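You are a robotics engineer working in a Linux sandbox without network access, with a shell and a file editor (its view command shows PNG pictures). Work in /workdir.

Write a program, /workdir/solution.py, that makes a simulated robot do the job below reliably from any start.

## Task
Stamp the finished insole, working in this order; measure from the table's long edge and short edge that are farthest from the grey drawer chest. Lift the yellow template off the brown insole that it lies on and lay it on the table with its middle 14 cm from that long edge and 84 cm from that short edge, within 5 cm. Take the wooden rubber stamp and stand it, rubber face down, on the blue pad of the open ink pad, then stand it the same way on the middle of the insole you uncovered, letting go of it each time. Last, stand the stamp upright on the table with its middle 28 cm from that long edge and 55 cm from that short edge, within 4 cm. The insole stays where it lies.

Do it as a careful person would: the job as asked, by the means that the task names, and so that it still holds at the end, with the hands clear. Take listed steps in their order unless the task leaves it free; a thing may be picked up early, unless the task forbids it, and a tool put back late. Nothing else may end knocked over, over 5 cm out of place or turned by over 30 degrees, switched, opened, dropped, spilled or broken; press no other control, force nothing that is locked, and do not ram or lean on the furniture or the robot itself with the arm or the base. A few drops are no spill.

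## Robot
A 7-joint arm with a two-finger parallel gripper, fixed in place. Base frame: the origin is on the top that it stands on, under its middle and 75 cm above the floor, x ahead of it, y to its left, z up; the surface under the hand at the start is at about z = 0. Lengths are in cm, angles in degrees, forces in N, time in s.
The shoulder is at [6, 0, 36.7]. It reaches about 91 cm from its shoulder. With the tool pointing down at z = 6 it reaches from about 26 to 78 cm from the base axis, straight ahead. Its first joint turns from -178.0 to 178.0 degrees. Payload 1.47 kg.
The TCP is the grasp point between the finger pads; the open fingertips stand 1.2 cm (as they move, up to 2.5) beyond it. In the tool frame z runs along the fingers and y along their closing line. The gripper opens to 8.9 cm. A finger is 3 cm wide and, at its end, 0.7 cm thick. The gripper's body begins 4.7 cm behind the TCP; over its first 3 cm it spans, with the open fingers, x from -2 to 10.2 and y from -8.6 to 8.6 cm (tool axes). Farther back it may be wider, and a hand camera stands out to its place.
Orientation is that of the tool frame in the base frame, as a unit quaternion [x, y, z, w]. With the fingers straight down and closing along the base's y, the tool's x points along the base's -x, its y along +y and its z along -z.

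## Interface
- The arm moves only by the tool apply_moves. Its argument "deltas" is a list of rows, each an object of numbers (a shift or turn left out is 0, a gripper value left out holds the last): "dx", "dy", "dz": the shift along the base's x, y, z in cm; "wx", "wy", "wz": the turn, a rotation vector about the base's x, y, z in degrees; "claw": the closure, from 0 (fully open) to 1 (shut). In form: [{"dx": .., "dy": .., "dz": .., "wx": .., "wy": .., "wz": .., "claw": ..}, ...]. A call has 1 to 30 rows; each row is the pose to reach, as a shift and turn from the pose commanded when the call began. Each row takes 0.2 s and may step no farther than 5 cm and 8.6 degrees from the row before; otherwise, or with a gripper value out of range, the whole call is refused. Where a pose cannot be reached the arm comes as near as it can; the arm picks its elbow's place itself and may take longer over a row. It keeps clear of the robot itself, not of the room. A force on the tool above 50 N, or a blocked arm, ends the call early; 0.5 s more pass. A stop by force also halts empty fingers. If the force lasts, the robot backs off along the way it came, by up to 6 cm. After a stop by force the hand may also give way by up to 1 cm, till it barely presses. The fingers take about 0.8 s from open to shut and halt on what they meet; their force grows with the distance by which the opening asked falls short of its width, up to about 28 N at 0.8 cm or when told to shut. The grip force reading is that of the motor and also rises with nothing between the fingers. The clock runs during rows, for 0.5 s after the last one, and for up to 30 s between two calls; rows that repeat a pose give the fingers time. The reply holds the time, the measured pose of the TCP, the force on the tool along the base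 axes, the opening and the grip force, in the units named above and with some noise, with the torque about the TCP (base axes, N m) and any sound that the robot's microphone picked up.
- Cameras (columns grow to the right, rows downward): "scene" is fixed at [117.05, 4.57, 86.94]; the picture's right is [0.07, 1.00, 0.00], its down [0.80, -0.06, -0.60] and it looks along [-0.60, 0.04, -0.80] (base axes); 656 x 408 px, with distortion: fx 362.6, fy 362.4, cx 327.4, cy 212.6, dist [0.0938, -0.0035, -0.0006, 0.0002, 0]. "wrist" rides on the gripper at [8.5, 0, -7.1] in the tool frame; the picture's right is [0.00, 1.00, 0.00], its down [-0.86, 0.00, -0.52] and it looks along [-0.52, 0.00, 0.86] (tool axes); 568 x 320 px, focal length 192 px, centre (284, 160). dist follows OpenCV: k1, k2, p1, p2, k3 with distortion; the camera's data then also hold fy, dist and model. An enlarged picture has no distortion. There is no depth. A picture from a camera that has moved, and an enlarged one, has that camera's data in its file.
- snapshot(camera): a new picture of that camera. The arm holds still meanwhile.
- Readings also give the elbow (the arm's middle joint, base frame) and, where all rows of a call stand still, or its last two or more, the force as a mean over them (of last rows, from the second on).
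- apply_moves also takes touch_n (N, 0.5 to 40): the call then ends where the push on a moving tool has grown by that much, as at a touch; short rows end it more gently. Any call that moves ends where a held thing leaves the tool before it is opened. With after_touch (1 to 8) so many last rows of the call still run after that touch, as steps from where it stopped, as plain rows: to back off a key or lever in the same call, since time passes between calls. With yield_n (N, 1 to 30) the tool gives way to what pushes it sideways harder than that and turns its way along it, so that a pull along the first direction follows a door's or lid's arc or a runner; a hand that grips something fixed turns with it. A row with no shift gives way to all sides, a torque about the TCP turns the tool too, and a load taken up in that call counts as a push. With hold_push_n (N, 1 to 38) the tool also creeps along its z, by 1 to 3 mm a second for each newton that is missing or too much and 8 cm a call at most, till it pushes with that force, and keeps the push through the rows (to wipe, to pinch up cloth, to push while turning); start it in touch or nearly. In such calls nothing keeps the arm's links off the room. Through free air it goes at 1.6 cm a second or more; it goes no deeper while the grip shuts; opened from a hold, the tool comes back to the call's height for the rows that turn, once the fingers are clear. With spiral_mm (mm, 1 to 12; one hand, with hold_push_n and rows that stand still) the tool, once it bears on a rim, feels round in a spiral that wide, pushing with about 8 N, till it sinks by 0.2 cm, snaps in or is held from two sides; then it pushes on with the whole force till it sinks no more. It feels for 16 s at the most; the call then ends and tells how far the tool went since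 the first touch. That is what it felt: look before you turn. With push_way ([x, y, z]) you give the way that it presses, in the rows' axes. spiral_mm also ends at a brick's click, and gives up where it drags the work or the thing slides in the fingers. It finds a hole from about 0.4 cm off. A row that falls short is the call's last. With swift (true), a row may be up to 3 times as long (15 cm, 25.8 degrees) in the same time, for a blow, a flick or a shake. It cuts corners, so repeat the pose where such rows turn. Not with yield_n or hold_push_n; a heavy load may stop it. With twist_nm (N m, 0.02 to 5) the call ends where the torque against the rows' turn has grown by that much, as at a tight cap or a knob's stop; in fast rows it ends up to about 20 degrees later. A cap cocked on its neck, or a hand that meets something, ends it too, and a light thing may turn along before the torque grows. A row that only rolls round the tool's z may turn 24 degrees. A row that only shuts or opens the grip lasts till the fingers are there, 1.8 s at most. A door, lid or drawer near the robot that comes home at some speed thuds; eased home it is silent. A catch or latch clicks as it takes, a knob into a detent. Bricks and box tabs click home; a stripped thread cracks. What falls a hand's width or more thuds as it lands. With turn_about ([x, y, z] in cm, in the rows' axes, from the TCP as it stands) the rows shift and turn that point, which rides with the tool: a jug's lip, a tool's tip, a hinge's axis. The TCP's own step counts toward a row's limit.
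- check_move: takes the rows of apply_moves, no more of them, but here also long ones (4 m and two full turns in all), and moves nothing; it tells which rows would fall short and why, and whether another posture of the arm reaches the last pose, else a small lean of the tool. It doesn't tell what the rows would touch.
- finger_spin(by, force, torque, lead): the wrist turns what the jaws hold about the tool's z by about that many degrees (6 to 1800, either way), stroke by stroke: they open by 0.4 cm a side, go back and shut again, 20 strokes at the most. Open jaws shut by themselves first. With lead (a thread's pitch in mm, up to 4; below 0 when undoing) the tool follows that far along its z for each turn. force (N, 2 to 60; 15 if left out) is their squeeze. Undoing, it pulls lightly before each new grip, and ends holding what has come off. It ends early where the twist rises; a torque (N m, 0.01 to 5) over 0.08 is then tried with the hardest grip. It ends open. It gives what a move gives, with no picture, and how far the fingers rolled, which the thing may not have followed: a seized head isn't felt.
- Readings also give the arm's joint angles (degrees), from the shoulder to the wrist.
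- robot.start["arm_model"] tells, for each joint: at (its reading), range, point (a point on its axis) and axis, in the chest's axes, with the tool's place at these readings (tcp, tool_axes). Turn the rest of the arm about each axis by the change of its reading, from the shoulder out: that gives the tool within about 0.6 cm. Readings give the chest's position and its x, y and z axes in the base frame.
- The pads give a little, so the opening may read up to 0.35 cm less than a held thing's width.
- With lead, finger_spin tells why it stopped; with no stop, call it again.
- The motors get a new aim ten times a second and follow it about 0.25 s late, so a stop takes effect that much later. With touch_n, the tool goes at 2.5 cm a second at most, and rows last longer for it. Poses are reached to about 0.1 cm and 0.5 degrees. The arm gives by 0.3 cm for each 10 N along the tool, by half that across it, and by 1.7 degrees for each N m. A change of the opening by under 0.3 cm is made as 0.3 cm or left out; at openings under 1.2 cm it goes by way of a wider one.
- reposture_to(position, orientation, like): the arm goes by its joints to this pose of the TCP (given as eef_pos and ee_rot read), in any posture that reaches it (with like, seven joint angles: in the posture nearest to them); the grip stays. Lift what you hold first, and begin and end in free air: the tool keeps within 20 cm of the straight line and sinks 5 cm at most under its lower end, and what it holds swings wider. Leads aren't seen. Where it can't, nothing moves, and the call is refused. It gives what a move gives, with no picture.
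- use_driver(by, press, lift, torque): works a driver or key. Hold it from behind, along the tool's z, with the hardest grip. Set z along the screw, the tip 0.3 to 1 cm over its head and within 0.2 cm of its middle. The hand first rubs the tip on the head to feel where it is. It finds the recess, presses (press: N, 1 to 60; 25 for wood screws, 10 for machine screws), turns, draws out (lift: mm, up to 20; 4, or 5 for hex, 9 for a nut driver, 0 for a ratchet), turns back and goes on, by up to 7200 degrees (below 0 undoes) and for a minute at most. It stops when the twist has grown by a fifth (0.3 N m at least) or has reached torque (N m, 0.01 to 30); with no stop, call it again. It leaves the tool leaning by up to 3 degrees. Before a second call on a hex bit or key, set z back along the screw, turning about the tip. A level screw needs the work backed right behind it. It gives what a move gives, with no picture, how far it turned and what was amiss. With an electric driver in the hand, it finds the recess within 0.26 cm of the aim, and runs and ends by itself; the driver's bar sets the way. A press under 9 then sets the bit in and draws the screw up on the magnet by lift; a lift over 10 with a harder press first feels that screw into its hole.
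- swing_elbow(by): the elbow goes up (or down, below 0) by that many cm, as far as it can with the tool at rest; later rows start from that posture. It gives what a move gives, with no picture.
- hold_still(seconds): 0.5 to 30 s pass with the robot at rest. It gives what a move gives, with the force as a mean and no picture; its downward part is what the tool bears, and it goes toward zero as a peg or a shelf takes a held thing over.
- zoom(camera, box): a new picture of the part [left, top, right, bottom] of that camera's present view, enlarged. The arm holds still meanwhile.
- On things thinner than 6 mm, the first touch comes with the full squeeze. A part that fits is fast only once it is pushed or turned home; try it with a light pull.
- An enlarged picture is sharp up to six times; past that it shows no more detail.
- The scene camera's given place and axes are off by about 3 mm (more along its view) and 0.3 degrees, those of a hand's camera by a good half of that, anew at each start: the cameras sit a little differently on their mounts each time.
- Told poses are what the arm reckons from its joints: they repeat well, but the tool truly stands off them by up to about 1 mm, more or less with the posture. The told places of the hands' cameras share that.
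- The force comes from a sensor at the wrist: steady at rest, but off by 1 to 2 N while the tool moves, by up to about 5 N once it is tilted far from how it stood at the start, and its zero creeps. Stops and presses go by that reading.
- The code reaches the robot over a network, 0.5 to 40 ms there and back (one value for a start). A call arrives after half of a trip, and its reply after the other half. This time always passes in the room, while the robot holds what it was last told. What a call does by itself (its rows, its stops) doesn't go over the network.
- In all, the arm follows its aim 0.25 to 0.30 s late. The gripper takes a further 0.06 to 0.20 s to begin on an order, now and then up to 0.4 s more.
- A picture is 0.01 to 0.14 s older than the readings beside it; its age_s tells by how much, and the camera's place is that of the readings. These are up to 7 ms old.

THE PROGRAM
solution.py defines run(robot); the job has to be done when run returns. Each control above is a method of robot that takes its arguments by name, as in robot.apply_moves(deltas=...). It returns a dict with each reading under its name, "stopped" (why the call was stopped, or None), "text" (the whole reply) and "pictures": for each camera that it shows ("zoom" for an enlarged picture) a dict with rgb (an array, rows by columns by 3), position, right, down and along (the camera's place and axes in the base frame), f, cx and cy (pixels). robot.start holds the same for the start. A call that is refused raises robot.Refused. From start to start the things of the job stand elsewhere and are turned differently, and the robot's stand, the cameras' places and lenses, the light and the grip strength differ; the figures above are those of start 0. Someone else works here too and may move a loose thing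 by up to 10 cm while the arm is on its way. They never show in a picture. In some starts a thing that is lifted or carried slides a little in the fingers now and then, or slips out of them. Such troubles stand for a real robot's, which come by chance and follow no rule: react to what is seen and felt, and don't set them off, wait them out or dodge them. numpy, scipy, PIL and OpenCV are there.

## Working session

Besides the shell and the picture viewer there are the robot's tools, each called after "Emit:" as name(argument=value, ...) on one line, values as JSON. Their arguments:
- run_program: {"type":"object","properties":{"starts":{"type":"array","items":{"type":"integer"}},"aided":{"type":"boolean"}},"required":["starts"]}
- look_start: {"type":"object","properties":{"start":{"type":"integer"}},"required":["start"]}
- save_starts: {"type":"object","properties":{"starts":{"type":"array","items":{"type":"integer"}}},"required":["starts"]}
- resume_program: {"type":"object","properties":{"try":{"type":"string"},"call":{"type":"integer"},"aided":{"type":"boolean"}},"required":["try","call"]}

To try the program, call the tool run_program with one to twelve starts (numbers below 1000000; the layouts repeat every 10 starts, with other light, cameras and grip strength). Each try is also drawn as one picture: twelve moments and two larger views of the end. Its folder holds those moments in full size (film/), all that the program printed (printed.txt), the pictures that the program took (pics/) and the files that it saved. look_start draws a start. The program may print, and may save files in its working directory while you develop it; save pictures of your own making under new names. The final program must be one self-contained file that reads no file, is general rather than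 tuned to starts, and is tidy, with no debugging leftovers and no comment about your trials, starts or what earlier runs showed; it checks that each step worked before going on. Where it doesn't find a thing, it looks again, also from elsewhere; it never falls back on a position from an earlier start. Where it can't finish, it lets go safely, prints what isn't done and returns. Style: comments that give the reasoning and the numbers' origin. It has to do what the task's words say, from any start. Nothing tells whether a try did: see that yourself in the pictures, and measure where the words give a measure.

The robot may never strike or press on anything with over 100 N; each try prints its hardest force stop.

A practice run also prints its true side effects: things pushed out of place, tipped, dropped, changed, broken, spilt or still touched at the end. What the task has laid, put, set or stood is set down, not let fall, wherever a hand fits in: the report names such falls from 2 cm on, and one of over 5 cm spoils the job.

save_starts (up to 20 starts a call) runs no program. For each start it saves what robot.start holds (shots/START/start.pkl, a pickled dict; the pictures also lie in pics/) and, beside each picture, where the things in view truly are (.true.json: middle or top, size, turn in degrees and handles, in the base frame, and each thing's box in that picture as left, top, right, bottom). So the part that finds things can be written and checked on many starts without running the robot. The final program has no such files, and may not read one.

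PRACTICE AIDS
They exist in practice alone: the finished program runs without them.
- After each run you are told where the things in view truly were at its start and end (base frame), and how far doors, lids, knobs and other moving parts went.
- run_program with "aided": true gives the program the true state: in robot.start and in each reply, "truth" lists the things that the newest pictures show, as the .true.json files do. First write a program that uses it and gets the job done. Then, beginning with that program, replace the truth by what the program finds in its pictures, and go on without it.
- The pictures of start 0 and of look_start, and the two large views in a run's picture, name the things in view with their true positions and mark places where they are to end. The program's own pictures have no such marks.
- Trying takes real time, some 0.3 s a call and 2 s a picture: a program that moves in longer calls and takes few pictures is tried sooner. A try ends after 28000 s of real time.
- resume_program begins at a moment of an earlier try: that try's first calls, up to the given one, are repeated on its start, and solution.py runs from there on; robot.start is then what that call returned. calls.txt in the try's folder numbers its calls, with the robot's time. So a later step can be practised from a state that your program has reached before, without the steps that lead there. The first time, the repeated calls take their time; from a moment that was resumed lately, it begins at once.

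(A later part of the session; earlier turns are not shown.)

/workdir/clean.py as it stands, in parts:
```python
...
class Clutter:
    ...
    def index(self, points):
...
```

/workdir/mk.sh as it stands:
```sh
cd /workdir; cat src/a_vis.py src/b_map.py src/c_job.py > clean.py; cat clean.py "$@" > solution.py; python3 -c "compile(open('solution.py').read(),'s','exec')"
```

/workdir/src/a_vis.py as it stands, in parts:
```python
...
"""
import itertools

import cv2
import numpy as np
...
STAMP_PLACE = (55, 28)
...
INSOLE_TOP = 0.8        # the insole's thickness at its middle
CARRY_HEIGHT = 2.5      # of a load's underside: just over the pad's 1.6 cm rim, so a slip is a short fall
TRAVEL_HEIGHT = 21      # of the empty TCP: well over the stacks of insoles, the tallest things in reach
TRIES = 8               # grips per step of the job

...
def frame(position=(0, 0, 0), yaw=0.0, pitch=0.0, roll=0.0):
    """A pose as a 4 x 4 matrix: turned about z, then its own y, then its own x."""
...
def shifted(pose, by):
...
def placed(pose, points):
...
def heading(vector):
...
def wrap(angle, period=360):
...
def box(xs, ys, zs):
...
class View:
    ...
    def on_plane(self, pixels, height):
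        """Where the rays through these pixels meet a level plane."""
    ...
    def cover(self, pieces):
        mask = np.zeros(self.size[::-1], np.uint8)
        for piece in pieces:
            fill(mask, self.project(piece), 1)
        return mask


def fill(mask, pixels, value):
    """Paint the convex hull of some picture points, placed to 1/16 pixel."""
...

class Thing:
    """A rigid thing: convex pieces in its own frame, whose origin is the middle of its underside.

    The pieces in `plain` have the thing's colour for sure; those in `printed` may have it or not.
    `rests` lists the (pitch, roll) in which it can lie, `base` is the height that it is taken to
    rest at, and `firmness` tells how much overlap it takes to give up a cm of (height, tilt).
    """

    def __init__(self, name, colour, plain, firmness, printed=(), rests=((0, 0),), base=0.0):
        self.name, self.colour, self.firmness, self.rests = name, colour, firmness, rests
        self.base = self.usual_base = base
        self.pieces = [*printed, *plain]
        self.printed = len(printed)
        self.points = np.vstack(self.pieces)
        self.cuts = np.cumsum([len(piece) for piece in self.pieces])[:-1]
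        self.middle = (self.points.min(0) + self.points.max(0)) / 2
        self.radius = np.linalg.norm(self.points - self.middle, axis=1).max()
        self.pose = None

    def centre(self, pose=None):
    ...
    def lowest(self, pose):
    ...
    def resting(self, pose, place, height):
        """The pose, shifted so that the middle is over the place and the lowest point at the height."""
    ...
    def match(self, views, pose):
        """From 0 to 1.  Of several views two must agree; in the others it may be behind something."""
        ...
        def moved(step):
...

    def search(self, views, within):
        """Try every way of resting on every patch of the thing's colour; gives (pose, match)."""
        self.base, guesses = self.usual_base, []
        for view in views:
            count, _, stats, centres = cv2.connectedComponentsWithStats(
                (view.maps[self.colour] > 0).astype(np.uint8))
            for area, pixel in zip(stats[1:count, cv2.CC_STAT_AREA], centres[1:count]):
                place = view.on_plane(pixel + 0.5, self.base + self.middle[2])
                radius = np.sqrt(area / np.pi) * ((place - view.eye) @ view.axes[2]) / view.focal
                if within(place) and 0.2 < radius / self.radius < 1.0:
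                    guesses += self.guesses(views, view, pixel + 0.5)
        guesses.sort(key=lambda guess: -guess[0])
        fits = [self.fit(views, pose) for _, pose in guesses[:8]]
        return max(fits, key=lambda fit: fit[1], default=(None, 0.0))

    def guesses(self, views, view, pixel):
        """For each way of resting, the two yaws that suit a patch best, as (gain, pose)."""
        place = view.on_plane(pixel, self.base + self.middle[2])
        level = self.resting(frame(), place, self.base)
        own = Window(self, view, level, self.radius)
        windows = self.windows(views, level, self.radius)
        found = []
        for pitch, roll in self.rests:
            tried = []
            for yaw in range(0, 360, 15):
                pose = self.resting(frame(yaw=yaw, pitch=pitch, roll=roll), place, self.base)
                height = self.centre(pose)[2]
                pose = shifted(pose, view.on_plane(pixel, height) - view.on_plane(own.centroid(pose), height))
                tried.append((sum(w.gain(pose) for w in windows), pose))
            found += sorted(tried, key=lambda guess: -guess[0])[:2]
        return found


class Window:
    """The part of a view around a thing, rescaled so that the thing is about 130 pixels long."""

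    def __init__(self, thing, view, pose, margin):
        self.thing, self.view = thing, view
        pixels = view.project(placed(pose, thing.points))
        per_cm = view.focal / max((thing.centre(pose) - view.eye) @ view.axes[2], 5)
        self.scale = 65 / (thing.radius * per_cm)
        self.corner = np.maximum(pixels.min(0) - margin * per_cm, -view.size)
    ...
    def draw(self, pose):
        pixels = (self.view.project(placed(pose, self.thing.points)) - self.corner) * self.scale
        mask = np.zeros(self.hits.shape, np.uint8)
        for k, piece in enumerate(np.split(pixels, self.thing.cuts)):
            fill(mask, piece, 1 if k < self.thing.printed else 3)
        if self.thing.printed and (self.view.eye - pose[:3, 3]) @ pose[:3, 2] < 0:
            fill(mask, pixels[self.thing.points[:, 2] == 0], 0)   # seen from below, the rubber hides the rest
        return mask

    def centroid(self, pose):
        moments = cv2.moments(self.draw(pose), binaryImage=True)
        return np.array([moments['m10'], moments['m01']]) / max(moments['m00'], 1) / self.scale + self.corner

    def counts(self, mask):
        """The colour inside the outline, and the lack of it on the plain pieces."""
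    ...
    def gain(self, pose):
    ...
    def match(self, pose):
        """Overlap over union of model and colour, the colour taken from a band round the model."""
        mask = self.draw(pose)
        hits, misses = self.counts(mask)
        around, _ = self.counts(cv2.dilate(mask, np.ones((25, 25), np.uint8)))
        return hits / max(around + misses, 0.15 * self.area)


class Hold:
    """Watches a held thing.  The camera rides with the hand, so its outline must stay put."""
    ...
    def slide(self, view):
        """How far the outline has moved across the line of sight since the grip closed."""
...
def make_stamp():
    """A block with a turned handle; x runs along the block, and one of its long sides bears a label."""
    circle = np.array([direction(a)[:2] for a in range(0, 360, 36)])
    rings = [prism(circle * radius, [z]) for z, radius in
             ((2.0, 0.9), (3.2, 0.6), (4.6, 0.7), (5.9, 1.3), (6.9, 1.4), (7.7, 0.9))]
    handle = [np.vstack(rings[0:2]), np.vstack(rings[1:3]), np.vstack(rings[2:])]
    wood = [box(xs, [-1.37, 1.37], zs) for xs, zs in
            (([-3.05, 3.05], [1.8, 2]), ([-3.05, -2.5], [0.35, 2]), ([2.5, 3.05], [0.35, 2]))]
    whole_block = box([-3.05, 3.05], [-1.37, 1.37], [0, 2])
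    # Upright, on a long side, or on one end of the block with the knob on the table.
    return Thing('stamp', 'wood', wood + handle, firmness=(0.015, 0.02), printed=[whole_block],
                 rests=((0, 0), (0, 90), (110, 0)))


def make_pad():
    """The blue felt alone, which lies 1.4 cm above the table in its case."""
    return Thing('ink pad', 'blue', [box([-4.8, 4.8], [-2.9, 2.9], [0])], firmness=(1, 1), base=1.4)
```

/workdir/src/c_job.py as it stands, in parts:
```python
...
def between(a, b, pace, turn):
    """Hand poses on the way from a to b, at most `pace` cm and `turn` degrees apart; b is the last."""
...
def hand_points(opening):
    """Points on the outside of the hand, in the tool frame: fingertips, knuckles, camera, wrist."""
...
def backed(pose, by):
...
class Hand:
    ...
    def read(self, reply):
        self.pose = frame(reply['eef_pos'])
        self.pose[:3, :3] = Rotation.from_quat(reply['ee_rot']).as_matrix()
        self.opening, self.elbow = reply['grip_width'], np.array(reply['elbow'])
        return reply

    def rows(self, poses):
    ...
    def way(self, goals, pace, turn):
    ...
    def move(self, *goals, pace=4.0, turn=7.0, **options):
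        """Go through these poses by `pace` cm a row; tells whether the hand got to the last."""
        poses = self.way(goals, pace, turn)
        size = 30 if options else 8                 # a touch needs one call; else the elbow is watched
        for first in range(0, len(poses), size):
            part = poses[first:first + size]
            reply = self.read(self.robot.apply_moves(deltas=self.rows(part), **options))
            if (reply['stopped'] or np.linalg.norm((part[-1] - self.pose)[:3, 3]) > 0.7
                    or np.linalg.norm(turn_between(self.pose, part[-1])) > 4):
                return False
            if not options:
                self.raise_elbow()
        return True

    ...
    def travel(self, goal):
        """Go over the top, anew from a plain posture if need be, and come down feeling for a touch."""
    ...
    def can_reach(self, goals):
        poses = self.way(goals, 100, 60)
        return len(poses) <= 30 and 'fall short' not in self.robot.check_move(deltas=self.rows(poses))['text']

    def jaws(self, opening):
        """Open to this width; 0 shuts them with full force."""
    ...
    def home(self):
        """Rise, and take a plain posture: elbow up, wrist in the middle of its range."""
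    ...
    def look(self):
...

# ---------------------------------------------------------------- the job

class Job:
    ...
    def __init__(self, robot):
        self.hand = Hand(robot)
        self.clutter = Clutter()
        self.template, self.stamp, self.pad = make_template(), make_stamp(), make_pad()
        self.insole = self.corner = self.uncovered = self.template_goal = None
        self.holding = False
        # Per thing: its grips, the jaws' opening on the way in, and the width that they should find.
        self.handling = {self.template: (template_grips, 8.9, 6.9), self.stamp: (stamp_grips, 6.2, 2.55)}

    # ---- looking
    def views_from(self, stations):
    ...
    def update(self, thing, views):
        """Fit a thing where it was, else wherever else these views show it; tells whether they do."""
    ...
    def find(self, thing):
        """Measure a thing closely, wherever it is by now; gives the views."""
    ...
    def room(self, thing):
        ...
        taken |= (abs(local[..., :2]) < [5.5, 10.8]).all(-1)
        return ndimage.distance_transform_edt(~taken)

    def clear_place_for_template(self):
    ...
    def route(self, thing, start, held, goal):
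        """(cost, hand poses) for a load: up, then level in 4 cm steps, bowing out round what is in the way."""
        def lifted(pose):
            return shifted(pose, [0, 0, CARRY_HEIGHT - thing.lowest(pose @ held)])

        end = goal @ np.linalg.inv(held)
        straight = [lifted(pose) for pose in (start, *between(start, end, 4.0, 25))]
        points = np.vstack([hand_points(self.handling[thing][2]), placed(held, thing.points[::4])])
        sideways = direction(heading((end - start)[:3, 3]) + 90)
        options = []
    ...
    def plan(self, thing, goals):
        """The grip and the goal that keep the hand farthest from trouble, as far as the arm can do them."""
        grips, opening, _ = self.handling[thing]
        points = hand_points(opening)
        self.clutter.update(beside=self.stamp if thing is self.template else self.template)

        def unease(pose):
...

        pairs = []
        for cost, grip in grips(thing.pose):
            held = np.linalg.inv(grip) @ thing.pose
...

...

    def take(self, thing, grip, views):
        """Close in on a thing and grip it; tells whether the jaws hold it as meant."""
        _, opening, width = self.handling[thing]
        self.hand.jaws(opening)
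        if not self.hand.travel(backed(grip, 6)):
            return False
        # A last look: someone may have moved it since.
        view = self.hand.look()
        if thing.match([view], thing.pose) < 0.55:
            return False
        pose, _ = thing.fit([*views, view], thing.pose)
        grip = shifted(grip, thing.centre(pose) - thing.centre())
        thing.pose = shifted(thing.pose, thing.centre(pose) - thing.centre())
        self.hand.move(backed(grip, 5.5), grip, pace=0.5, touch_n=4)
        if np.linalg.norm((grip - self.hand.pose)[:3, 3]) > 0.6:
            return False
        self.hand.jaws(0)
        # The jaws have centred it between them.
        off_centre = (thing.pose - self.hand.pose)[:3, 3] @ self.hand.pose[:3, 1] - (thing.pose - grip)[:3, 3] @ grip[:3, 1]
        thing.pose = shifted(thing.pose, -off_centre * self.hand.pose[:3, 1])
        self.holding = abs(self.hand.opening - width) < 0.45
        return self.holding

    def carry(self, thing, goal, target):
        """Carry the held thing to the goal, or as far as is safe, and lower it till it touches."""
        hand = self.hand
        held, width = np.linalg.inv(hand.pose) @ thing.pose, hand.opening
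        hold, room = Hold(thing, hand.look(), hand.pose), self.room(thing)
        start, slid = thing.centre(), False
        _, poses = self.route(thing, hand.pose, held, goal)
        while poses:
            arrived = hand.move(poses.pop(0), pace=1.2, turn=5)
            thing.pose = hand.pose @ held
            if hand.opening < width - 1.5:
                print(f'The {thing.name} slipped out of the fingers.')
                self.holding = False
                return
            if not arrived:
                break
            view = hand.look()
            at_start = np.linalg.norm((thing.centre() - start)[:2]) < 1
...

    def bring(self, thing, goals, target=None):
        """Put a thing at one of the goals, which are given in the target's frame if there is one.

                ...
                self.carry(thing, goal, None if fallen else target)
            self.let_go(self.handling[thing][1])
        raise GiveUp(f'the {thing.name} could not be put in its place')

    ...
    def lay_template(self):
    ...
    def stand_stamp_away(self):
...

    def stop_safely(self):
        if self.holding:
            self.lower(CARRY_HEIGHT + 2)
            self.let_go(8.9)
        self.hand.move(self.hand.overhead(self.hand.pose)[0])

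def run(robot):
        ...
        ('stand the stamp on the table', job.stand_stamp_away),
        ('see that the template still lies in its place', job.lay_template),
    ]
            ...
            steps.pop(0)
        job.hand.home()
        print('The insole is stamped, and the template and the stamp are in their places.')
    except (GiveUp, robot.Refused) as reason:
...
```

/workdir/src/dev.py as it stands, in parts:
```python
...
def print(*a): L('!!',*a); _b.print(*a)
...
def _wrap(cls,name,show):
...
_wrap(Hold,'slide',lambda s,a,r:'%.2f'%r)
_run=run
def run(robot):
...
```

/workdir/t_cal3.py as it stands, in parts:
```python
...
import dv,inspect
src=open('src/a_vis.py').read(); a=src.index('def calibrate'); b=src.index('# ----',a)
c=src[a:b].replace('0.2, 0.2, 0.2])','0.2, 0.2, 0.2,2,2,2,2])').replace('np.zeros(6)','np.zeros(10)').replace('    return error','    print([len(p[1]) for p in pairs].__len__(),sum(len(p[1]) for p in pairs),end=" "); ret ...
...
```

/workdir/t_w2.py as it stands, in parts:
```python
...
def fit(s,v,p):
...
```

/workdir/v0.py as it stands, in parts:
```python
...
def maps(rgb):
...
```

```bash
cd /workdir && python3 - <<'E'
p='src/a_vis.py'; s=open(p).read()
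a=s.index('class Thing:'); b=s.index("        self.points = np.vstack(self.pieces)")
s=s[:a]+'''# What an outline says of a pixel, as bits: the colour is welcome there (1), and is missed if absent (2).
BLANK, PRINTED, PLAIN = 0, 1, 3


class Thing:
    """A rigid thing: convex pieces in its own frame, whose origin is the middle of its underside.

    The `solids` have the thing's colour; the `faces`, as (corners, normal, mark), are drawn over
    them when they face the camera.  `rests` lists the (pitch, roll) in which it can lie, `base` is
    the height that it is taken to rest at, and `firmness` tells how much overlap it takes to give
    up a cm of (height, tilt).
    """

    def __init__(self, name, colour, solids, firmness, faces=(), rests=((0, 0),), base=0.0):
        self.name, self.colour, self.firmness, self.rests = name, colour, firmness, rests
        self.base = self.usual_base = base
        self.parts = [(solid, None, PLAIN) for solid in solids] + list(faces)
        self.pieces = [part[0] for part in self.parts]
'''+s[b:]
a=s.index("        for k, piece in enumerate(np.split(pixels"); b=s.index("        return mask\n\n    def centroid")
s=s[:a]+'''        eye = (self.view.eye - pose[:3, 3]) @ pose[:3, :3]
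        for (corners, normal, mark), piece in zip(self.thing.parts, np.split(pixels, self.thing.cuts)):
            if normal is None or (eye - corners[0]) @ normal > 0:
                fill(mask, piece, mark)
'''+s[b:]
a=s.index("    wood = [box(xs"); b=s.index("def make_pad")
s=s[:a]+'''    xs, ys, zs = [-3.05, 3.05], [-1.37, 1.37], [0.35, 2]      # the rubber takes the lowest 0.35 cm
    faces = [(box(xs, ys, [2]), (0, 0, 1), PLAIN), (box(xs, ys, [0]), (0, 0, -1), BLANK)]
    faces += [(box([x], ys, zs), (x, 0, 0), PLAIN) for x in xs]
    faces += [(box(xs, [y], zs), (0, y, 0), PRINTED) for y in ys]
    # Upright, on a long side, or on one end of the block with the knob on the table.
    return Thing('stamp', 'wood', handle, firmness=(0.015, 0.02), faces=faces, rests=((0, 0), (0, 90), (110, 0)))


'''+s[b:]
a=s.index("    def search(self"); b=s.index("class Window:")
s=s[:a]+'''    def search(self, views, within):
        """Try every way of resting on every patch of the thing's colour; gives (pose, match)."""
        self.base, patches, fits = self.usual_base, [], []
        for view in views:
            count, _, stats, centres = cv2.connectedComponentsWithStats(
                (view.maps[self.colour] > 0).astype(np.uint8))
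            for area, pixel in zip(stats[1:count, cv2.CC_STAT_AREA], centres[1:count] + 0.5):
                place = view.on_plane(pixel, self.base + self.middle[2])
                radius = np.sqrt(area / np.pi) * ((place - view.eye) @ view.axes[2]) / view.focal
                if within(place) and 0.2 < radius / self.radius < 1.0:
                    patches.append((view, pixel))
        for rest in self.rests:
            guesses = [guess for patch in patches for guess in self.guesses(views, *patch, *rest)]
            fits += [self.fit(views, pose) for _, pose in sorted(guesses, key=lambda guess: -guess[0])[:4]]
        return max(fits, key=lambda fit: fit[1], default=(None, 0.0))

    def guesses(self, views, view, pixel, pitch, roll):
        """The two yaws that suit a patch best, as (gain, pose)."""
        place = view.on_plane(pixel, self.base + self.middle[2])
        level = self.resting(frame(), place, self.base)
        own = Window(self, view, level, self.radius)
        windows, tried = self.windows(views, level, self.radius), []
        for yaw in range(0, 360, 15):
            pose = self.resting(frame(yaw=yaw, pitch=pitch, roll=roll), place, self.base)
            height = self.centre(pose)[2]
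            pose = shifted(pose, view.on_plane(pixel, height) - view.on_plane(own.centroid(pose), height))
            tried.append((sum(w.gain(pose) for w in windows), pose))
        return sorted(tried, key=lambda guess: -guess[0])[:2]


'''+s[b:]
s=s.replace("moments = cv2.moments(self.draw(pose), binaryImage=True)","moments = cv2.moments(self.draw(pose))    # printed faces weigh a third")
s=s.replace("""        around, _ = self.counts(cv2.dilate""","""        around, _ = self.counts(cv2.dilate""")
open(p,'w').write(s)
E
python3 t_w2.py; python3 t_srch.py runs/014_start21 runs/012_start27 runs/012_start24 runs/011_start26 runs/010_start20 | cut -c4-
```

```text
true 0.9370468879106831 [66.12103636 13.39352814  1.42760209] 91.73404552906078 [(0.96, np.float64(0.51)), (0.9, np.float64(0.3))]
[66.5 12.4  3.8] 0 0 -> [66.1 12.9  3.9] 4 26 0.51
[66.5 12.4  3.9] 0 0 -> [66.1 12.9  3.9] 4 26 0.51
[66.1 12.9  3.8] 0 0 -> [66.2 12.9  3.9] 3 35 0.51
[66.1 12.9  3.8] 0 0 -> [66.2 12.9  3.9] 3 35 0.51
[66.2 13.   1.4] 90 -75 -> [66.1 13.4  1.5] 92 -71 0.94
[66.2 13.1  1.4] 90 -60 -> [66.1 13.4  1.4] 92 -71 0.93
[66.4 12.5  1.4] 90 -75 -> [66.1 13.4  1.4] 92 -71 0.93
[66.3 12.4  1.4] 90 -60 -> [66.1 13.4  1.4] 92 -71 0.93
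[66.3 12.5  2.4] 110 -75 -> [66.3 12.7  2.7] 121 -69 0.67
[66.3 12.6  2.4] 110 -60 -> [66.3 12.7  2.7] 121 -68 0.67
[66.2 13.4  2.4] 110 -75 -> [66.3 12.8  2.7] 120 -72 0.67
[66.1 13.2  2.4] 110 -60 -> [66.2 12.7  2.8] 122 -66 0.67
_start21 6 [61.2 14.3  2.3] 109 -> [ 0.1 -0.1  0.1] tilt 110 m 0.90 [0.89, 0.9]
_start21 19 [61.1 14.7  3.9] 0 -> [ 0.1 -0.  -0. ] tilt 1 m 0.94 [0.87, 0.93]
_start21 27 [59.6  6.5  3.9] 0 -> [ 0.1 -0.1 -0. ] tilt 0 m 0.95 [0.91, 0.94]
_start21 31 [66.1 13.2  1.4] 91 -> [0.  0.2 0.1] tilt 92 m 0.94 [0.96, 0.89]
_start21 53 [67.2 10.3  3.9] 0 -> [ 0.1 -0.  -0. ] tilt 0 m 0.97 [0.92, 0.95]
_start21 61 [59.6  6.4  3.9] 0 -> [ 0.1 -0.1 -0. ] tilt 1 m 0.97 [0.91, 0.95]
_start21 65 [59.7 13.2  2.3] 109 -> [ 0.1 -0.   0.1] tilt 111 m 0.93 [0.91, 0.88]
_start21 75 [60.7 14.7  3.9] 0 -> [ 0.1 -0.1 -0. ] tilt 1 m 0.91 [0.82, 0.94]
_start21 83 [59.5  6.5  3.9] 0 -> [ 0.1 -0.1 -0. ] tilt 0 m 0.92 [0.87, 0.94]
_start21 87 [60.   7.9  1.4] 91 -> [ 0.1 -0.4  0. ] tilt 92 m 0.97 [0.96, 0.99]
_start21 90 [69.6  8.4  1.4] 91 -> [ 0.2 -0.3  0. ] tilt 92 m 0.96 [0.95, 0.96]
_start21 107 [69.   7.9  3.9] 0 -> [ 0.2 -0.1 -0. ] tilt 1 m 0.97 [0.91, 0.95]
_start21 115 [59.6  6.5  3.9] 0 -> [ 0.1 -0.  -0. ] tilt 1 m 0.97 [0.95, 0.93]
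_start27 20 [76.6 14.4  3.9] 0 -> [-0.3  0.  -0. ] tilt 0 m 0.89 [0.84, 0.89]
_start27 32 [69.5 12.6  3.9] 0 -> [-0.3  0.1 -0. ] tilt 0 m 0.88 [0.86, 0.87]
_start27 44 [48.8  0.   5.3] 0 -> [-0.4  0.  -0.3] tilt 3 m 0.90 [0.88, 0.91]
_start27 57 [47.1 18.1  4.6] 4 -> [-0.2  0.1 -0.5] tilt 5 m 0.98 [0.96, 0.96]
_start27 69 [59.2  6.7  3.9] 0 -> [-0.3  0.1 -0. ] tilt 2 m 0.88 [0.85, 0.87]
_start24 15 [77.1  7.7  3.9] 0 -> [ 0.  -0.2 -0. ] tilt 1 m 0.97 [0.89, 0.93]
_start24 29 [46.  -3.1  5.3] 0 -> [-0.  -0.1 -0.4] tilt 3 m 0.80 [0.78, 0.83]
_start24 42 [47.9 18.5  4.6] 4 -> [-0.  -0.2  0. ] tilt 3 m 0.98 [0.96, 0.96]
_start24 54 [59.4  6.5  3.9] 0 -> [-0.  -0.1 -0. ] tilt 0 m 0.90 [0.82, 0.92]
_start26 37 [78.2 14.1  3.9] 0 -> [ 0.1 -0.2 -0. ] tilt 0 m 0.93 [0.79, 0.85]
_start26 51 [49.1 -0.7  5.3] 0 -> [-0.  -0.2 -0.5] tilt 2 m 0.90 [0.89, 0.88]
_start26 64 [48.2 18.2  4.6] 4 -> [-0.  -0.2 -0.5] tilt 4 m 0.97 [0.97, 0.96]
_start26 76 [59.1  7.3  3.9] 0 -> [-0.  -0.1  0. ] tilt 1 m 0.89 [0.85, 0.82]
_start20 16 [70.4 17.8  3.9] 0 -> [-0.   0.1 -0. ] tilt 1 m 0.90 [0.83, 0.94]
_start20 24 [59.3 10.9  3.9] 0 -> [-0.   0.1  0. ] tilt 1 m 0.90 [0.91, 0.84]
_start20 34 [56.5 -5.2  5.3] 0 -> [ 0.  -0.  -0.1] tilt 3 m 0.78 [0.8, 0.77]
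_start20 48 [47.7 19.3  4.7] 4 -> [0.1 0.1 0.1] tilt 4 m 0.97 [0.96, 0.94]
_start20 60 [57.   8.9  3.9] 0 -> [ 0.1  0.1 -0. ] tilt 0 m 0.89 [0.83, 0.93]
_start20 66 [59.8  6.6  3.9] 0 -> [ 0.   0.1 -0. ] tilt 1 m 0.89 [0.83, 0.92]
```

```bash
cd /workdir && python3 - <<'E'
p='src/a_vis.py'; s=open(p).read()
def rep(a,b,n=1):
    global s
    assert s.count(a)>=1,a
    s=s.replace(a,b)
rep("""CARRY_HEIGHT = 2.5      # of a load's underside: just over the pad's 1.6 cm rim, so a slip is a short fall
""","")
rep("TRIES = 8               # grips","TRIES = 12              # grips")
rep("import itertools\n","import itertools\nfrom collections import namedtuple\n")
open(p,'w').write(s)

p='src/c_job.py'; s=open(p).read()
rep("""        self.opening, self.elbow = reply['grip_width'], np.array(reply['elbow'])
        return reply
""","""        self.opening, self.elbow = reply['grip_width'], np.array(reply['elbow'])
        self.stopped = reply['stopped'] or ''
""")
rep("""            reply = self.read(self.robot.apply_moves(deltas=self.rows(part), **options))
            if (reply['stopped'] or""","""            self.read(self.robot.apply_moves(deltas=self.rows(part), **options))
            if (self.stopped or""")
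rep("""        poses = self.way(goals, 100, 60)
        return len(poses) <= 30 and 'fall short' not in self.robot.check_move(deltas=self.rows(poses))['text']
""","""        try:
            return 'fall short' not in self.robot.check_move(deltas=self.rows(self.way(goals, 100, 60)))['text']
        except self.robot.Refused:                  # too long a way to be checked, or to be worth going
            return False
""")
rep("""# ---------------------------------------------------------------- the job
""","""# A thing's grips, the jaws' opening on the way in, the width that they should find, and the height of
# its underside on the way.  The template clears the insole by 2.7 cm and the stamp clears the pad's
# rim by 0.9 cm; no higher, so that a slip is only a short fall.
Handling = namedtuple('Handling', 'grips opening width height')
HANDLING = {'template': Handling(template_grips, 8.9, 6.9, 3.5), 'stamp': Handling(stamp_grips, 6.2, 2.55, 2.5)}


# ---------------------------------------------------------------- the job
""")
rep("""        self.holding = False
        # Per thing: its grips, the jaws' opening on the way in, and the width that they should find.
        self.handling = {self.template: (template_grips, 8.9, 6.9), self.stamp: (stamp_grips, 6.2, 2.55)}
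""","""        self.holding = False
""")
rep("""        def lifted(pose):
            return shifted(pose, [0, 0, CARRY_HEIGHT - thing.lowest(pose @ held)])

        end = goal @ np.linalg.inv(held)
        straight = [lifted(pose) for pose in (start, *between(start, end, 4.0, 25))]
        points = np.vstack([hand_points(self.handling[thing][2]), placed(held, thing.points[::4])])
""","""        handling, end = HANDLING[thing.name], goal @ np.linalg.inv(held)
        straight = [shifted(pose, [0, 0, handling.height - thing.lowest(pose @ held)])
                    for pose in (start, *between(start, end, 4.0, 25))]
        points = np.vstack([hand_points(handling.width), placed(held, thing.points[::4])])
""")
rep("""        grips, opening, _ = self.handling[thing]
        points = hand_points(opening)
""","""        handling = HANDLING[thing.name]
        points = hand_points(handling.opening)
""")
rep("in grips(thing.pose):","in handling.grips(thing.pose):")
rep("""        return ndimage.distance_transform_edt(~taken)
""","""        # The stamp's last place stays empty until its turn has come.
        taken |= np.linalg.norm(self.clutter.cells[:, :, 0] - self.place(STAMP_PLACE), axis=2) < 3.5
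        return ndimage.distance_transform_edt(~taken)
""")
a=s.index("    def take(self"); b=s.index("    def bring(self")
s=s[:a]+'''    def take(self, thing, grip, views):
        """Close in on a thing and grip it; tells whether the jaws hold it as meant."""
        hand, handling = self.hand, HANDLING[thing.name]
        hand.jaws(handling.opening)
        if not hand.travel(backed(grip, 6)):
            return False
        # A last look: someone may have moved it since.  If not, this close view refines its place.
        view = hand.look()
        if thing.match([view], thing.pose) < 0.55:
            return False
        nudge = thing.centre(thing.fit([*views, view], thing.pose)[0]) - thing.centre()
        grip, thing.pose = shifted(grip, nudge), shifted(thing.pose, nudge)
        hand.move(backed(grip, 5.5), grip, pace=0.5, touch_n=4)
        if np.linalg.norm((grip - hand.pose)[:3, 3]) > 0.6:
            return False
        hand.jaws(0)
        # The jaws have centred it along their closing line.
        line = grip[:3, 1]
        thing.pose = shifted(thing.pose, ((hand.pose - grip)[:3, 3] @ line) * line)
        self.holding = abs(hand.opening - handling.width) < 0.45
        return self.holding

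    def carry(self, thing, goal, target):
        """Carry the held thing to the goal, or as far as is safe, and lower it till it touches."""
        hand = self.hand
        held, width = np.linalg.inv(hand.pose) @ thing.pose, hand.opening
        hold, room = Hold(thing, hand.look(), hand.pose), self.room(thing)
        start, slid = thing.centre(), False
        _, poses = self.route(thing, hand.pose, held, goal)
        while poses:
            arrived = hand.move(poses.pop(0), pace=1.2, turn=5)
            thing.pose = hand.pose @ held
            if hand.opening < width - 1.5 or 'left the tool' in hand.stopped:
                print(f'The {thing.name} slipped out of the fingers.')
                thing.base = 0.0
                return
            if not arrived:
                break
            view = hand.look()
            at_start = np.linalg.norm((thing.centre() - start)[:2]) < 1
            if at_start:
                width = hand.opening                # the jaws settle as the load comes free
            # In a firm hold the outline keeps within 0.3 cm, and the opening within 0.06 cm.
            if not slid and (hold.slide(view) > 0.4 or abs(hand.opening - width) > 0.1):
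                print(f'The {thing.name} slid in the fingers.')
                slid = True
                # It may hang as low as the table now, so it goes on higher; but a fall must stay under 5 cm.
                poses = [shifted(pose, [0, 0, 4.5 - thing.lowest(pose @ held)]) for pose in (hand.pose, *poses)]
            if slid and (at_start or room[self.clutter.index(placed(thing.pose, thing.points))].min() > 1):
                break                               # a good place to set it down and grip it anew
            if target and not slid and self.has_moved(target, view):
                print(f'The {target.name} was moved.')
                yaw = heading(goal[:, 0])
                goal = frame(target.centre(), yaw + wrap(heading(target.pose[:, 0]) - yaw, 180))
                _, poses = self.route(thing, hand.pose, held, goal)
        self.lower(thing.lowest(thing.pose))
        thing.pose = hand.pose @ held
        thing.base = goal[2, 3] if target and not poses else 0.0

    def has_moved(self, target, view):
        """Whether this view shows the target well, and somewhere else; if so, its pose is renewed."""
        last = target.pose
        if target.windows([view], last) and target.match([view], last) < 0.6:
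            self.update(target, [view])
        return target.pose is not last

    def lower(self, height):
        """Go down slowly till the load touches; twice, since a moving sensor may feel a false touch."""
        bottom = shifted(self.hand.pose, [0, 0, -height - 1])
        for _ in range(2):
            self.hand.move(bottom, pace=0.3, touch_n=3)

    def let_go(self, opening):
        self.hand.jaws(opening)
        self.holding = False
        self.hand.move(backed(self.hand.pose, 6), pace=2)

'''+s[b:]
rep("self.let_go(self.handling[thing][1])","self.let_go(HANDLING[thing.name].opening)")
rep("""    def stop_safely(self):
        if self.holding:
            self.lower(CARRY_HEIGHT + 2)
""","""    def look_over(self):
        \"\"\"A last look from high above, and a remedy if someone has moved one of the two things.\"\"\"
        for _ in range(3):
            views = self.views_from(self.SURVEY[:1])
            if self.template.match(views, self.template.pose) < 0.6:
                self.lay_template()
            elif self.stamp.match(views, self.stamp.pose) < 0.5:
                self.stand_stamp_away()
            else:
                return

    def stop_safely(self):
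        if self.holding:
            self.lower(4.5)
""")
rep("('see that the template still lies in its place', job.lay_template),","('see that template and stamp are still in their places', job.look_over),")
rep("        job.hand.home()\n        print('The insole","        print('The insole")
open(p,'w').write(s)
p='src/dev.py'; s=open(p).read()
rep("_run=run","""_wrap(Thing,'match',lambda s,a,r:(s.name,round(float(r),2)) if len(a[0])==1 and a[1] is s.pose and (s.name in('stamp','template') or r<0.75) else None)
_run=run""")
open(p,'w').write(s)
E
sh mk.sh src/dev.py
```

```text
(no output)
```

Emit:
run_program(starts=[25,26,28,29,30,31,32,33], aided=true)

```text
start 25: the program ran to its end; ended at 281 s after 238 calls; force stops 0; side effects: ink pad was pushed out of place; insole held was pushed out of place; picture: runs/015_start25/film.png
truly, at the start (base frame, cm): right marking template middle [42.6, 23.8, 1.0], turned -72.0 degrees; table front strip top [20.0, 21.5, 0.0], turned 180.0 degrees; rubber stamp middle [74.2, 5.3, 3.9], turned -77.0 degrees; ink pad top [47.1, -0.5, 1.4], turned 173.0 degrees; right insole middle [48.1, 19.0, 0.6], turned -90.0 degrees; table marking spot top [73.0, 10.0, 0.0], turned 180.0 degrees; wedge insole middle [72.7, -16.6, 13.6], turned 156.0 degrees; wedge insole middle [73.3, -15.8, 12.9], turned 158.0 degrees; wedge insole middle [73.9, -15.3, 12.1], turned 160.0 degrees; wedge insole middle [74.4, -14.3, 11.4], turned 163.0 degrees; work sheet middle [58.0, -23.3, 0.0], its own corners [[65.6, -13.1, 0.0], [50.8, -12.8, 0.0], [50.4, -33.5, 0.0], [65.2, -33.8, 0.0]], 100% lying open; wedge insole middle [75.1, -13.6, 10.7], turned 162.0 degrees; pen refill middle [42.8, -25.3, 0.3], turned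 -20.0 degrees; wedge insole middle [75.0, -12.4, 9.9], turned 165.0 degrees; pen refill middle [42.2, -26.7, 0.3], turned -19.0 degrees; wedge insole middle [75.6, -21.2, 9.2], turned 170.0 degrees
truly, at the end (base frame, cm): right marking template middle [30.2, 23.2, 0.5], turned -56.0 degrees; table front strip top [20.0, 21.5, 0.0], turned 180.0 degrees; rubber stamp middle [59.4, 6.5, 3.9], turned 140.0 degrees; ink pad top [50.0, 21.8, 1.4], turned 134.0 degrees; right insole middle [52.5, 30.6, 0.5], turned -41.0 degrees; table marking spot top [73.0, 10.0, 0.0], turned 180.0 degrees; wedge insole middle [72.7, -16.6, 13.6], turned 156.0 degrees; wedge insole middle [73.3, -15.8, 12.9], turned 158.0 degrees; wedge insole middle [73.9, -15.3, 12.1], turned 160.0 degrees; wedge insole middle [74.4, -14.3, 11.4], turned 163.0 degrees; wedge insole middle [75.0, -12.4, 9.9], turned 165.0 degrees; wedge insole middle [75.3, -10.9, 9.2], turned 167.0 degrees; wedge insole middle [75.1, -13.6, 10.7], turned 162.0 degrees; wedge insole middle [75.9, -10.0, 8.5], turned 167.0 degrees; wedge insole middle [75.6, -10.2, 7.8], turned 170.0 degrees; wedge insole middle [76.4, -9.4, 7.0], turned 169.0 degrees
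The template slid in the fingers.
The template slid in the fingers.
The insole was moved.
The insole was moved.
The insole was moved.
The insole was moved.
The stamp slid in the fingers.
The stamp slid in the fingers.
The insole is stamped, and the template and the stamp are in their places.

start 26: the program ran to its end; ended at 231 s after 184 calls; force stops 0; side effects: none; picture: runs/015_start26/film.png
truly, at the start (base frame, cm): right marking template middle [42.6, 23.8, 1.0], turned -72.0 degrees; table front strip top [20.0, 21.5, 0.0], turned 180.0 degrees; rubber stamp middle [78.2, 14.1, 3.9], turned 49.0 degrees; ink pad top [49.0, -0.4, 1.4], turned 180.0 degrees; right insole middle [48.1, 19.0, 0.6], turned -90.0 degrees; table marking spot top [73.0, 10.0, 0.0], turned 180.0 degrees; marked left insole middle [29.4, -4.5, 7.4], turned 86.0 degrees; marked left insole middle [29.7, -3.9, 6.8], turned 87.0 degrees; marked left insole middle [30.4, -3.2, 5.5], turned 91.0 degrees; marked left insole middle [29.9, -4.5, 6.2], turned 87.0 degrees; marked left insole middle [30.7, -4.6, 4.9], turned 90.0 degrees; marked left insole middle [30.9, -4.1, 4.3], turned 91.0 degrees; marked left insole middle [31.3, -5.0, 3.7], turned 93.0 degrees; marked left insole middle [31.9, -5.5, 3.1], turned 93.0 degrees; marked left insole middle [32.4, -3.4, 1.8], turned 92.0 degrees; marked left insole middle [31.7, -4.9, 2.5], turned 91.0 degrees
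truly, at the end (base frame, cm): right marking template middle [30.6, 20.2, 0.5], turned -48.0 degrees; table front strip top [20.0, 21.5, 0.0], turned 180.0 degrees; rubber stamp middle [59.9, 6.3, 3.9], turned 100.0 degrees; ink pad top [49.2, -0.5, 1.4], turned 180.0 degrees; right insole middle [48.1, 19.0, 0.6], turned -90.0 degrees; table marking spot top [73.0, 10.0, 0.0], turned 180.0 degrees; wedge insole middle [72.7, -16.6, 13.6], turned 156.0 degrees; wedge insole middle [73.3, -15.8, 12.9], turned 158.0 degrees; wedge insole middle [73.9, -15.3, 12.1], turned 160.0 degrees; wedge insole middle [74.4, -14.3, 11.4], turned 163.0 degrees; wedge insole middle [75.0, -12.4, 9.9], turned 165.0 degrees; wedge insole middle [75.3, -10.9, 9.2], turned 167.0 degrees; wedge insole middle [75.1, -13.6, 10.7], turned 162.0 degrees; wedge insole middle [75.9, -10.0, 8.5], turned 167.0 degrees; wedge insole middle [75.6, -10.2, 7.8], turned 170.0 degrees; wedge insole middle [76.4, -9.4, 7.0], turned 169.0 degrees
The stamp slipped out of the fingers.
The insole is stamped, and the template and the stamp are in their places.

start 28: the program ran to its end; ended at 322 s after 255 calls; force stops 0; side effects: none; picture: runs/015_start28/film.png
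truly, at the start (base frame, cm): right marking template middle [42.5, 23.8, 1.0], turned -72.0 degrees; table front strip top [20.0, 21.5, 0.0], turned -180.0 degrees; rubber stamp middle [77.1, 21.3, 3.9], turned 53.0 degrees; ink pad top [47.8, -7.3, 1.4], turned 9.0 degrees; right insole middle [48.1, 19.0, 0.6], turned -90.0 degrees; table marking spot top [73.0, 10.0, 0.0], turned -180.0 degrees; marked left insole middle [29.7, -3.9, 6.8], turned 87.0 degrees; marked left insole middle [29.4, -4.5, 7.4], turned 86.0 degrees; marked left insole middle [30.4, -3.2, 5.5], turned 91.0 degrees; marked left insole middle [29.9, -4.5, 6.2], turned 87.0 degrees; marked left insole middle [30.7, -4.6, 4.9], turned 90.0 degrees; marked left insole middle [30.9, -4.1, 4.3], turned 91.0 degrees; marked left insole middle [31.3, -5.0, 3.7], turned 93.0 degrees; marked left insole middle [32.4, -3.4, 1.8], turned 92.0 degrees; marked left insole middle [31.9, -5.5, 3.1], turned 93.0 degrees; marked left insole middle [31.7, -4.9, 2.5], turned 91.0 degrees
truly, at the end (base frame, cm): right marking template middle [30.7, 21.8, 0.5], turned -47.0 degrees; table front strip top [20.0, 21.5, 0.0], turned -180.0 degrees; rubber stamp middle [59.4, 6.7, 3.9], turned 96.0 degrees; ink pad top [47.8, -7.3, 1.4], turned 9.0 degrees; right insole middle [48.1, 19.0, 0.6], turned -90.0 degrees; table marking spot top [73.0, 10.0, 0.0], turned -180.0 degrees; wedge insole middle [72.8, -16.6, 13.6], turned 157.0 degrees; wedge insole middle [73.4, -15.8, 12.9], turned 158.0 degrees; wedge insole middle [74.0, -15.3, 12.1], turned 160.0 degrees; wedge insole middle [74.5, -14.3, 11.4], turned 163.0 degrees; wedge insole middle [75.0, -12.4, 9.9], turned 165.0 degrees; wedge insole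 middle [75.3, -10.9, 9.2], turned 167.0 degrees; wedge insole middle [75.2, -13.6, 10.7], turned 162.0 degrees; wedge insole middle [75.9, -10.0, 8.5], turned 167.0 degrees; wedge insole middle [75.6, -10.2, 7.8], turned 170.0 degrees; wedge insole middle [76.4, -9.4, 7.0], turned 169.0 degrees
The template slid in the fingers.
The template slipped out of the fingers.
The template slipped out of the fingers.
The template slid in the fingers.
The stamp slid in the fingers.
The insole is stamped, and the template and the stamp are in their places.

start 29: the program ran to its end; ended at 200 s after 168 calls; force stops 0; side effects: none; picture: runs/015_start29/film.png
truly, at the start (base frame, cm): right marking template middle [42.5, 23.8, 1.0], turned -72.0 degrees; table front strip top [20.0, 21.5, 0.0], turned -180.0 degrees; rubber stamp middle [75.4, 17.0, 3.9], turned -51.0 degrees; ink pad top [49.0, -0.4, 1.4], turned -180.0 degrees; right insole middle [48.1, 19.0, 0.6], turned -90.0 degrees; table marking spot top [73.0, 10.0, 0.0], turned -180.0 degrees; wedge insole middle [72.8, -16.6, 13.6], turned 157.0 degrees; wedge insole middle [73.4, -15.8, 12.9], turned 158.0 degrees; pen refill middle [42.9, -25.2, 0.3], turned -20.0 degrees; work sheet middle [58.0, -23.3, 0.0], its own corners [[65.6, -13.1, 0.0], [50.8, -12.8, 0.0], [50.4, -33.5, 0.0], [65.2, -33.8, 0.0]], 100% lying open; pen refill middle [42.2, -26.7, 0.3], turned -19.0 degrees; wedge insole middle [74.0, -15.3, 12.1], turned 160.0 degrees; plastic sleeve middle [41.6, -27.2, 0.4]; pen refill middle [41.8, -28.3, 0.3], turned -21.0 degrees; wedge insole middle [74.5, -14.3, 11.4], turned 163.0 degrees; pen refill middle [41.2, -29.6, 0.3], turned -19.0 degrees
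truly, at the end (base frame, cm): right marking template middle [30.2, 20.3, 0.5], turned -48.0 degrees; table front strip top [20.0, 21.5, 0.0], turned -180.0 degrees; rubber stamp middle [59.3, 6.5, 3.9], turned 99.0 degrees; ink pad top [49.1, -0.4, 1.4], turned -180.0 degrees; right insole middle [48.1, 19.0, 0.6], turned -90.0 degrees; table marking spot top [73.0, 10.0, 0.0], turned -180.0 degrees; wedge insole middle [72.8, -16.6, 13.6], turned 157.0 degrees; wedge insole middle [73.4, -15.8, 12.9], turned 158.0 degrees; wedge insole middle [74.0, -15.3, 12.1], turned 160.0 degrees; wedge insole middle [74.5, -14.3, 11.4], turned 163.0 degrees; wedge insole middle [75.0, -12.4, 9.9], turned 165.0 degrees; wedge insole middle [75.3, -10.9, 9.2], turned 167.0 degrees; wedge insole middle [75.2, -13.6, 10.7], turned 162.0 degrees; wedge insole middle [75.9, -10.0, 8.5], turned 167.0 degrees; wedge insole middle [75.6, -10.2, 7.8], turned 170.0 degrees; wedge insole middle [76.4, -9.4, 7.0], turned 169.0 degrees
The insole is stamped, and the template and the stamp are in their places.

start 30: the program ran to its end; ended at 360 s after 278 calls; force stops 0; side effects: none; picture: runs/015_start30/film.png
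truly, at the start (base frame, cm): right marking template middle [42.5, 23.8, 1.0], turned -72.0 degrees; table front strip top [20.0, 21.5, 0.0], turned -180.0 degrees; rubber stamp middle [70.4, 17.8, 3.9], turned -56.0 degrees; ink pad top [56.6, -5.4, 1.4], turned 82.0 degrees; right insole middle [48.1, 19.0, 0.6], turned -90.0 degrees; table marking spot top [73.0, 10.0, 0.0], turned -180.0 degrees; marked left insole middle [29.7, -3.9, 6.8], turned 87.0 degrees; marked left insole middle [29.4, -4.5, 7.4], turned 86.0 degrees; marked left insole middle [30.4, -3.2, 5.5], turned 91.0 degrees; marked left insole middle [29.9, -4.5, 6.2], turned 87.0 degrees; marked left insole middle [30.7, -4.6, 4.9], turned 90.0 degrees; marked left insole middle [30.9, -4.1, 4.3], turned 91.0 degrees; marked left insole middle [31.3, -5.0, 3.7], turned 93.0 degrees; marked left insole middle [32.4, -3.4, 1.8], turned 92.0 degrees; marked left insole middle [31.9, -5.5, 3.1], turned 93.0 degrees; marked left insole middle [31.7, -4.9, 2.5], turned 91.0 degrees
truly, at the end (base frame, cm): right marking template middle [30.4, 20.5, 0.5], turned -53.0 degrees; table front strip top [20.0, 21.5, 0.0], turned -180.0 degrees; rubber stamp middle [59.6, 6.7, 3.9], turned 99.0 degrees; ink pad top [56.6, -5.3, 1.4], turned 82.0 degrees; right insole middle [48.1, 19.0, 0.6], turned -90.0 degrees; table marking spot top [73.0, 10.0, 0.0], turned -180.0 degrees; wedge insole middle [72.8, -16.6, 13.6], turned 157.0 degrees; wedge insole middle [73.4, -15.8, 12.9], turned 158.0 degrees; wedge insole middle [74.0, -15.3, 12.1], turned 160.0 degrees; wedge insole middle [74.5, -14.3, 11.4], turned 163.0 degrees; wedge insole middle [75.0, -12.4, 9.9], turned 165.0 degrees; wedge insole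 middle [75.3, -10.9, 9.2], turned 167.0 degrees; wedge insole middle [75.2, -13.6, 10.7], turned 162.0 degrees; wedge insole middle [75.9, -10.0, 8.5], turned 167.0 degrees; wedge insole middle [75.6, -10.2, 7.8], turned 170.0 degrees; wedge insole middle [76.4, -9.4, 7.0], turned 169.0 degrees
truly, parts that move: tally counter count key slides from 0 (shut) to 4 (open) mm: -0 at the start, -0 to -0 on the way, -0 at the end; tally counter clear key slides from 0 (shut) to 4 (open) mm: -0 at the start, -0 to -0 on the way, -0 at the end
The stamp slipped out of the fingers.
The stamp slid in the fingers.
The insole is stamped, and the template and the stamp are in their places.

start 31: the program ran to its end; ended at 247 s after 194 calls; force stops 0; side effects: none; picture: runs/015_start31/film.png
truly, at the start (base frame, cm): right marking template middle [42.6, 23.8, 1.0], turned -72.0 degrees; table front strip top [20.0, 21.5, 0.0], turned 180.0 degrees; rubber stamp middle [69.7, 9.1, 3.9], turned -24.0 degrees; ink pad top [49.0, -0.4, 1.4], turned 180.0 degrees; right insole middle [48.1, 19.0, 0.6], turned -90.0 degrees; table marking spot top [73.0, 10.0, 0.0], turned 180.0 degrees; marked left insole middle [29.7, -3.9, 6.8], turned 87.0 degrees; marked left insole middle [30.4, -3.2, 5.5], turned 91.0 degrees; marked left insole middle [29.4, -4.5, 7.4], turned 86.0 degrees; marked left insole middle [29.9, -4.5, 6.2], turned 87.0 degrees; marked left insole middle [30.9, -4.1, 4.3], turned 91.0 degrees; marked left insole middle [30.7, -4.6, 4.9], turned 90.0 degrees; marked left insole middle [32.4, -3.4, 1.8], turned 92.0 degrees; marked left insole middle [31.3, -5.0, 3.7], turned 93.0 degrees; marked left insole middle [31.7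, -4.9, 2.5], turned 91.0 degrees; pen middle [17.0, -4.0, 0.5], turned -88.0 degrees
truly, at the end (base frame, cm): right marking template middle [30.7, 21.4, 0.5], turned -64.0 degrees; table front strip top [20.0, 21.5, 0.0], turned 180.0 degrees; rubber stamp middle [59.7, 6.5, 3.9], turned -80.0 degrees; ink pad top [49.2, -0.4, 1.4], turned 180.0 degrees; right insole middle [48.1, 19.0, 0.6], turned -90.0 degrees; table marking spot top [73.0, 10.0, 0.0], turned 180.0 degrees; wedge insole middle [72.7, -16.6, 13.6], turned 156.0 degrees; wedge insole middle [73.3, -15.8, 12.9], turned 158.0 degrees; wedge insole middle [73.9, -15.3, 12.1], turned 160.0 degrees; wedge insole middle [74.4, -14.3, 11.4], turned 163.0 degrees; wedge insole middle [75.0, -12.4, 9.9], turned 165.0 degrees; wedge insole middle [75.3, -10.9, 9.2], turned 167.0 degrees; wedge insole middle [75.1, -13.6, 10.7], turned 162.0 degrees; wedge insole middle [75.9, -10.0, 8.5], turned 167.0 degrees; wedge insole middle [75.6, -10.2, 7.8], turned 170.0 degrees; wedge insole middle [76.4, -9.4, 7.0], turned 169.0 degrees
The template slipped out of the fingers.
The template slid in the fingers.
The insole is stamped, and the template and the stamp are in their places.

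start 32: the program ran to its end; ended at 195 s after 161 calls; force stops 0; side effects: none; picture: runs/015_start32/film.png
truly, at the start (base frame, cm): right marking template middle [42.6, 23.8, 1.0], turned -72.0 degrees; table front strip top [20.0, 21.5, 0.0], turned 180.0 degrees; rubber stamp middle [73.6, 8.9, 3.9], turned 12.0 degrees; ink pad top [49.0, -0.4, 1.4], turned 180.0 degrees; right insole middle [48.1, 19.0, 0.6], turned -90.0 degrees; table marking spot top [73.0, 10.0, 0.0], turned 180.0 degrees; pen refill middle [42.8, -25.3, 0.3], turned -20.0 degrees; pen refill middle [42.2, -26.7, 0.3], turned -19.0 degrees; plastic sleeve middle [41.6, -27.3, 0.4]; pen refill middle [41.7, -28.3, 0.3], turned -21.0 degrees; pen refill middle [41.1, -29.6, 0.3], turned -19.0 degrees; work sheet middle [58.0, -23.3, 0.0], its own corners [[65.6, -13.1, 0.0], [50.8, -12.8, 0.0], [50.4, -33.5, 0.0], [65.2, -33.8, 0.0]], 100% lying open; marked left insole middle [29.4, -4.5, 7.4], turned 86.0 degrees; pen middle [35.0, -42.5, 0.5], turned -8.0 degrees; wedge insole middle [72.7, -16.6, 13.6], turned 156.0 degrees; marked left insole middle [29.9, -4.5, 6.2], turned 87.0 degrees
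truly, at the end (base frame, cm): right marking template middle [30.5, 21.6, 0.5], turned -57.0 degrees; table front strip top [20.0, 21.5, 0.0], turned 180.0 degrees; rubber stamp middle [59.4, 6.7, 3.9], turned -81.0 degrees; ink pad top [49.0, -0.4, 1.4], turned 180.0 degrees; right insole middle [48.1, 19.0, 0.6], turned -90.0 degrees; table marking spot top [73.0, 10.0, 0.0], turned 180.0 degrees; wedge insole middle [72.7, -16.6, 13.6], turned 156.0 degrees; wedge insole middle [73.3, -15.8, 12.9], turned 158.0 degrees; wedge insole middle [73.9, -15.3, 12.1], turned 160.0 degrees; wedge insole middle [74.4, -14.3, 11.4], turned 163.0 degrees; wedge insole middle [75.0, -12.4, 9.9], turned 165.0 degrees; wedge insole middle [75.3, -10.9, 9.2], turned 167.0 degrees; wedge insole middle [75.1, -13.6, 10.7], turned 162.0 degrees; wedge insole middle [75.9, -10.0, 8.5], turned 167.0 degrees; wedge insole middle [75.6, -10.2, 7.8], turned 170.0 degrees; wedge insole middle [76.4, -9.4, 7.0], turned 169.0 degrees
The insole is stamped, and the template and the stamp are in their places.

start 33: the program ran to its end; ended at 208 s after 178 calls; force stops 0; side effects: none; picture: runs/015_start33/film.png
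truly, at the start (base frame, cm): right marking template middle [42.5, 23.8, 1.0], turned -72.0 degrees; table front strip top [20.0, 21.5, 0.0], turned -180.0 degrees; rubber stamp middle [79.7, 19.1, 3.9], turned 31.0 degrees; ink pad top [49.0, -0.4, 1.4], turned -180.0 degrees; right insole middle [48.1, 19.0, 0.6], turned -90.0 degrees; table marking spot top [73.0, 10.0, 0.0], turned -180.0 degrees; marked left insole middle [29.7, -3.9, 6.8], turned 87.0 degrees; marked left insole middle [30.4, -3.2, 5.5], turned 91.0 degrees; marked left insole middle [29.4, -4.5, 7.4], turned 86.0 degrees; marked left insole middle [29.9, -4.5, 6.2], turned 87.0 degrees; marked left insole middle [30.9, -4.1, 4.3], turned 91.0 degrees; marked left insole middle [30.7, -4.6, 4.9], turned 90.0 degrees; marked left insole middle [32.4, -3.4, 1.8], turned 92.0 degrees; marked left insole middle [31.3, -5.0, 3.7], turned 93.0 degrees; marked left insole middle [31.7, -4.9, 2.5], turned 91.0 degrees; marked left insole middle [31.9, -5.5, 3.1], turned 93.0 degrees
truly, at the end (base frame, cm): right marking template middle [30.3, 20.4, 0.5], turned -48.0 degrees; table front strip top [20.0, 21.5, 0.0], turned -180.0 degrees; rubber stamp middle [59.2, 6.6, 3.9], turned -80.0 degrees; ink pad top [49.1, -0.4, 1.4], turned 180.0 degrees; right insole middle [48.1, 19.0, 0.6], turned -90.0 degrees; table marking spot top [73.0, 10.0, 0.0], turned -180.0 degrees; wedge insole middle [72.8, -16.6, 13.6], turned 157.0 degrees; wedge insole middle [73.4, -15.8, 12.9], turned 158.0 degrees; wedge insole middle [74.0, -15.3, 12.1], turned 160.0 degrees; wedge insole middle [74.5, -14.3, 11.4], turned 163.0 degrees; wedge insole middle [75.0, -12.4, 9.9], turned 165.0 degrees; wedge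 insole middle [75.3, -10.9, 9.2], turned 167.0 degrees; wedge insole middle [75.2, -13.6, 10.7], turned 162.0 degrees; wedge insole middle [75.9, -10.0, 8.5], turned 167.0 degrees; wedge insole middle [75.6, -10.2, 7.8], turned 170.0 degrees; wedge insole middle [76.4, -9.4, 7.0], turned 169.0 degrees
The insole is stamped, and the template and the stamp are in their places.
```

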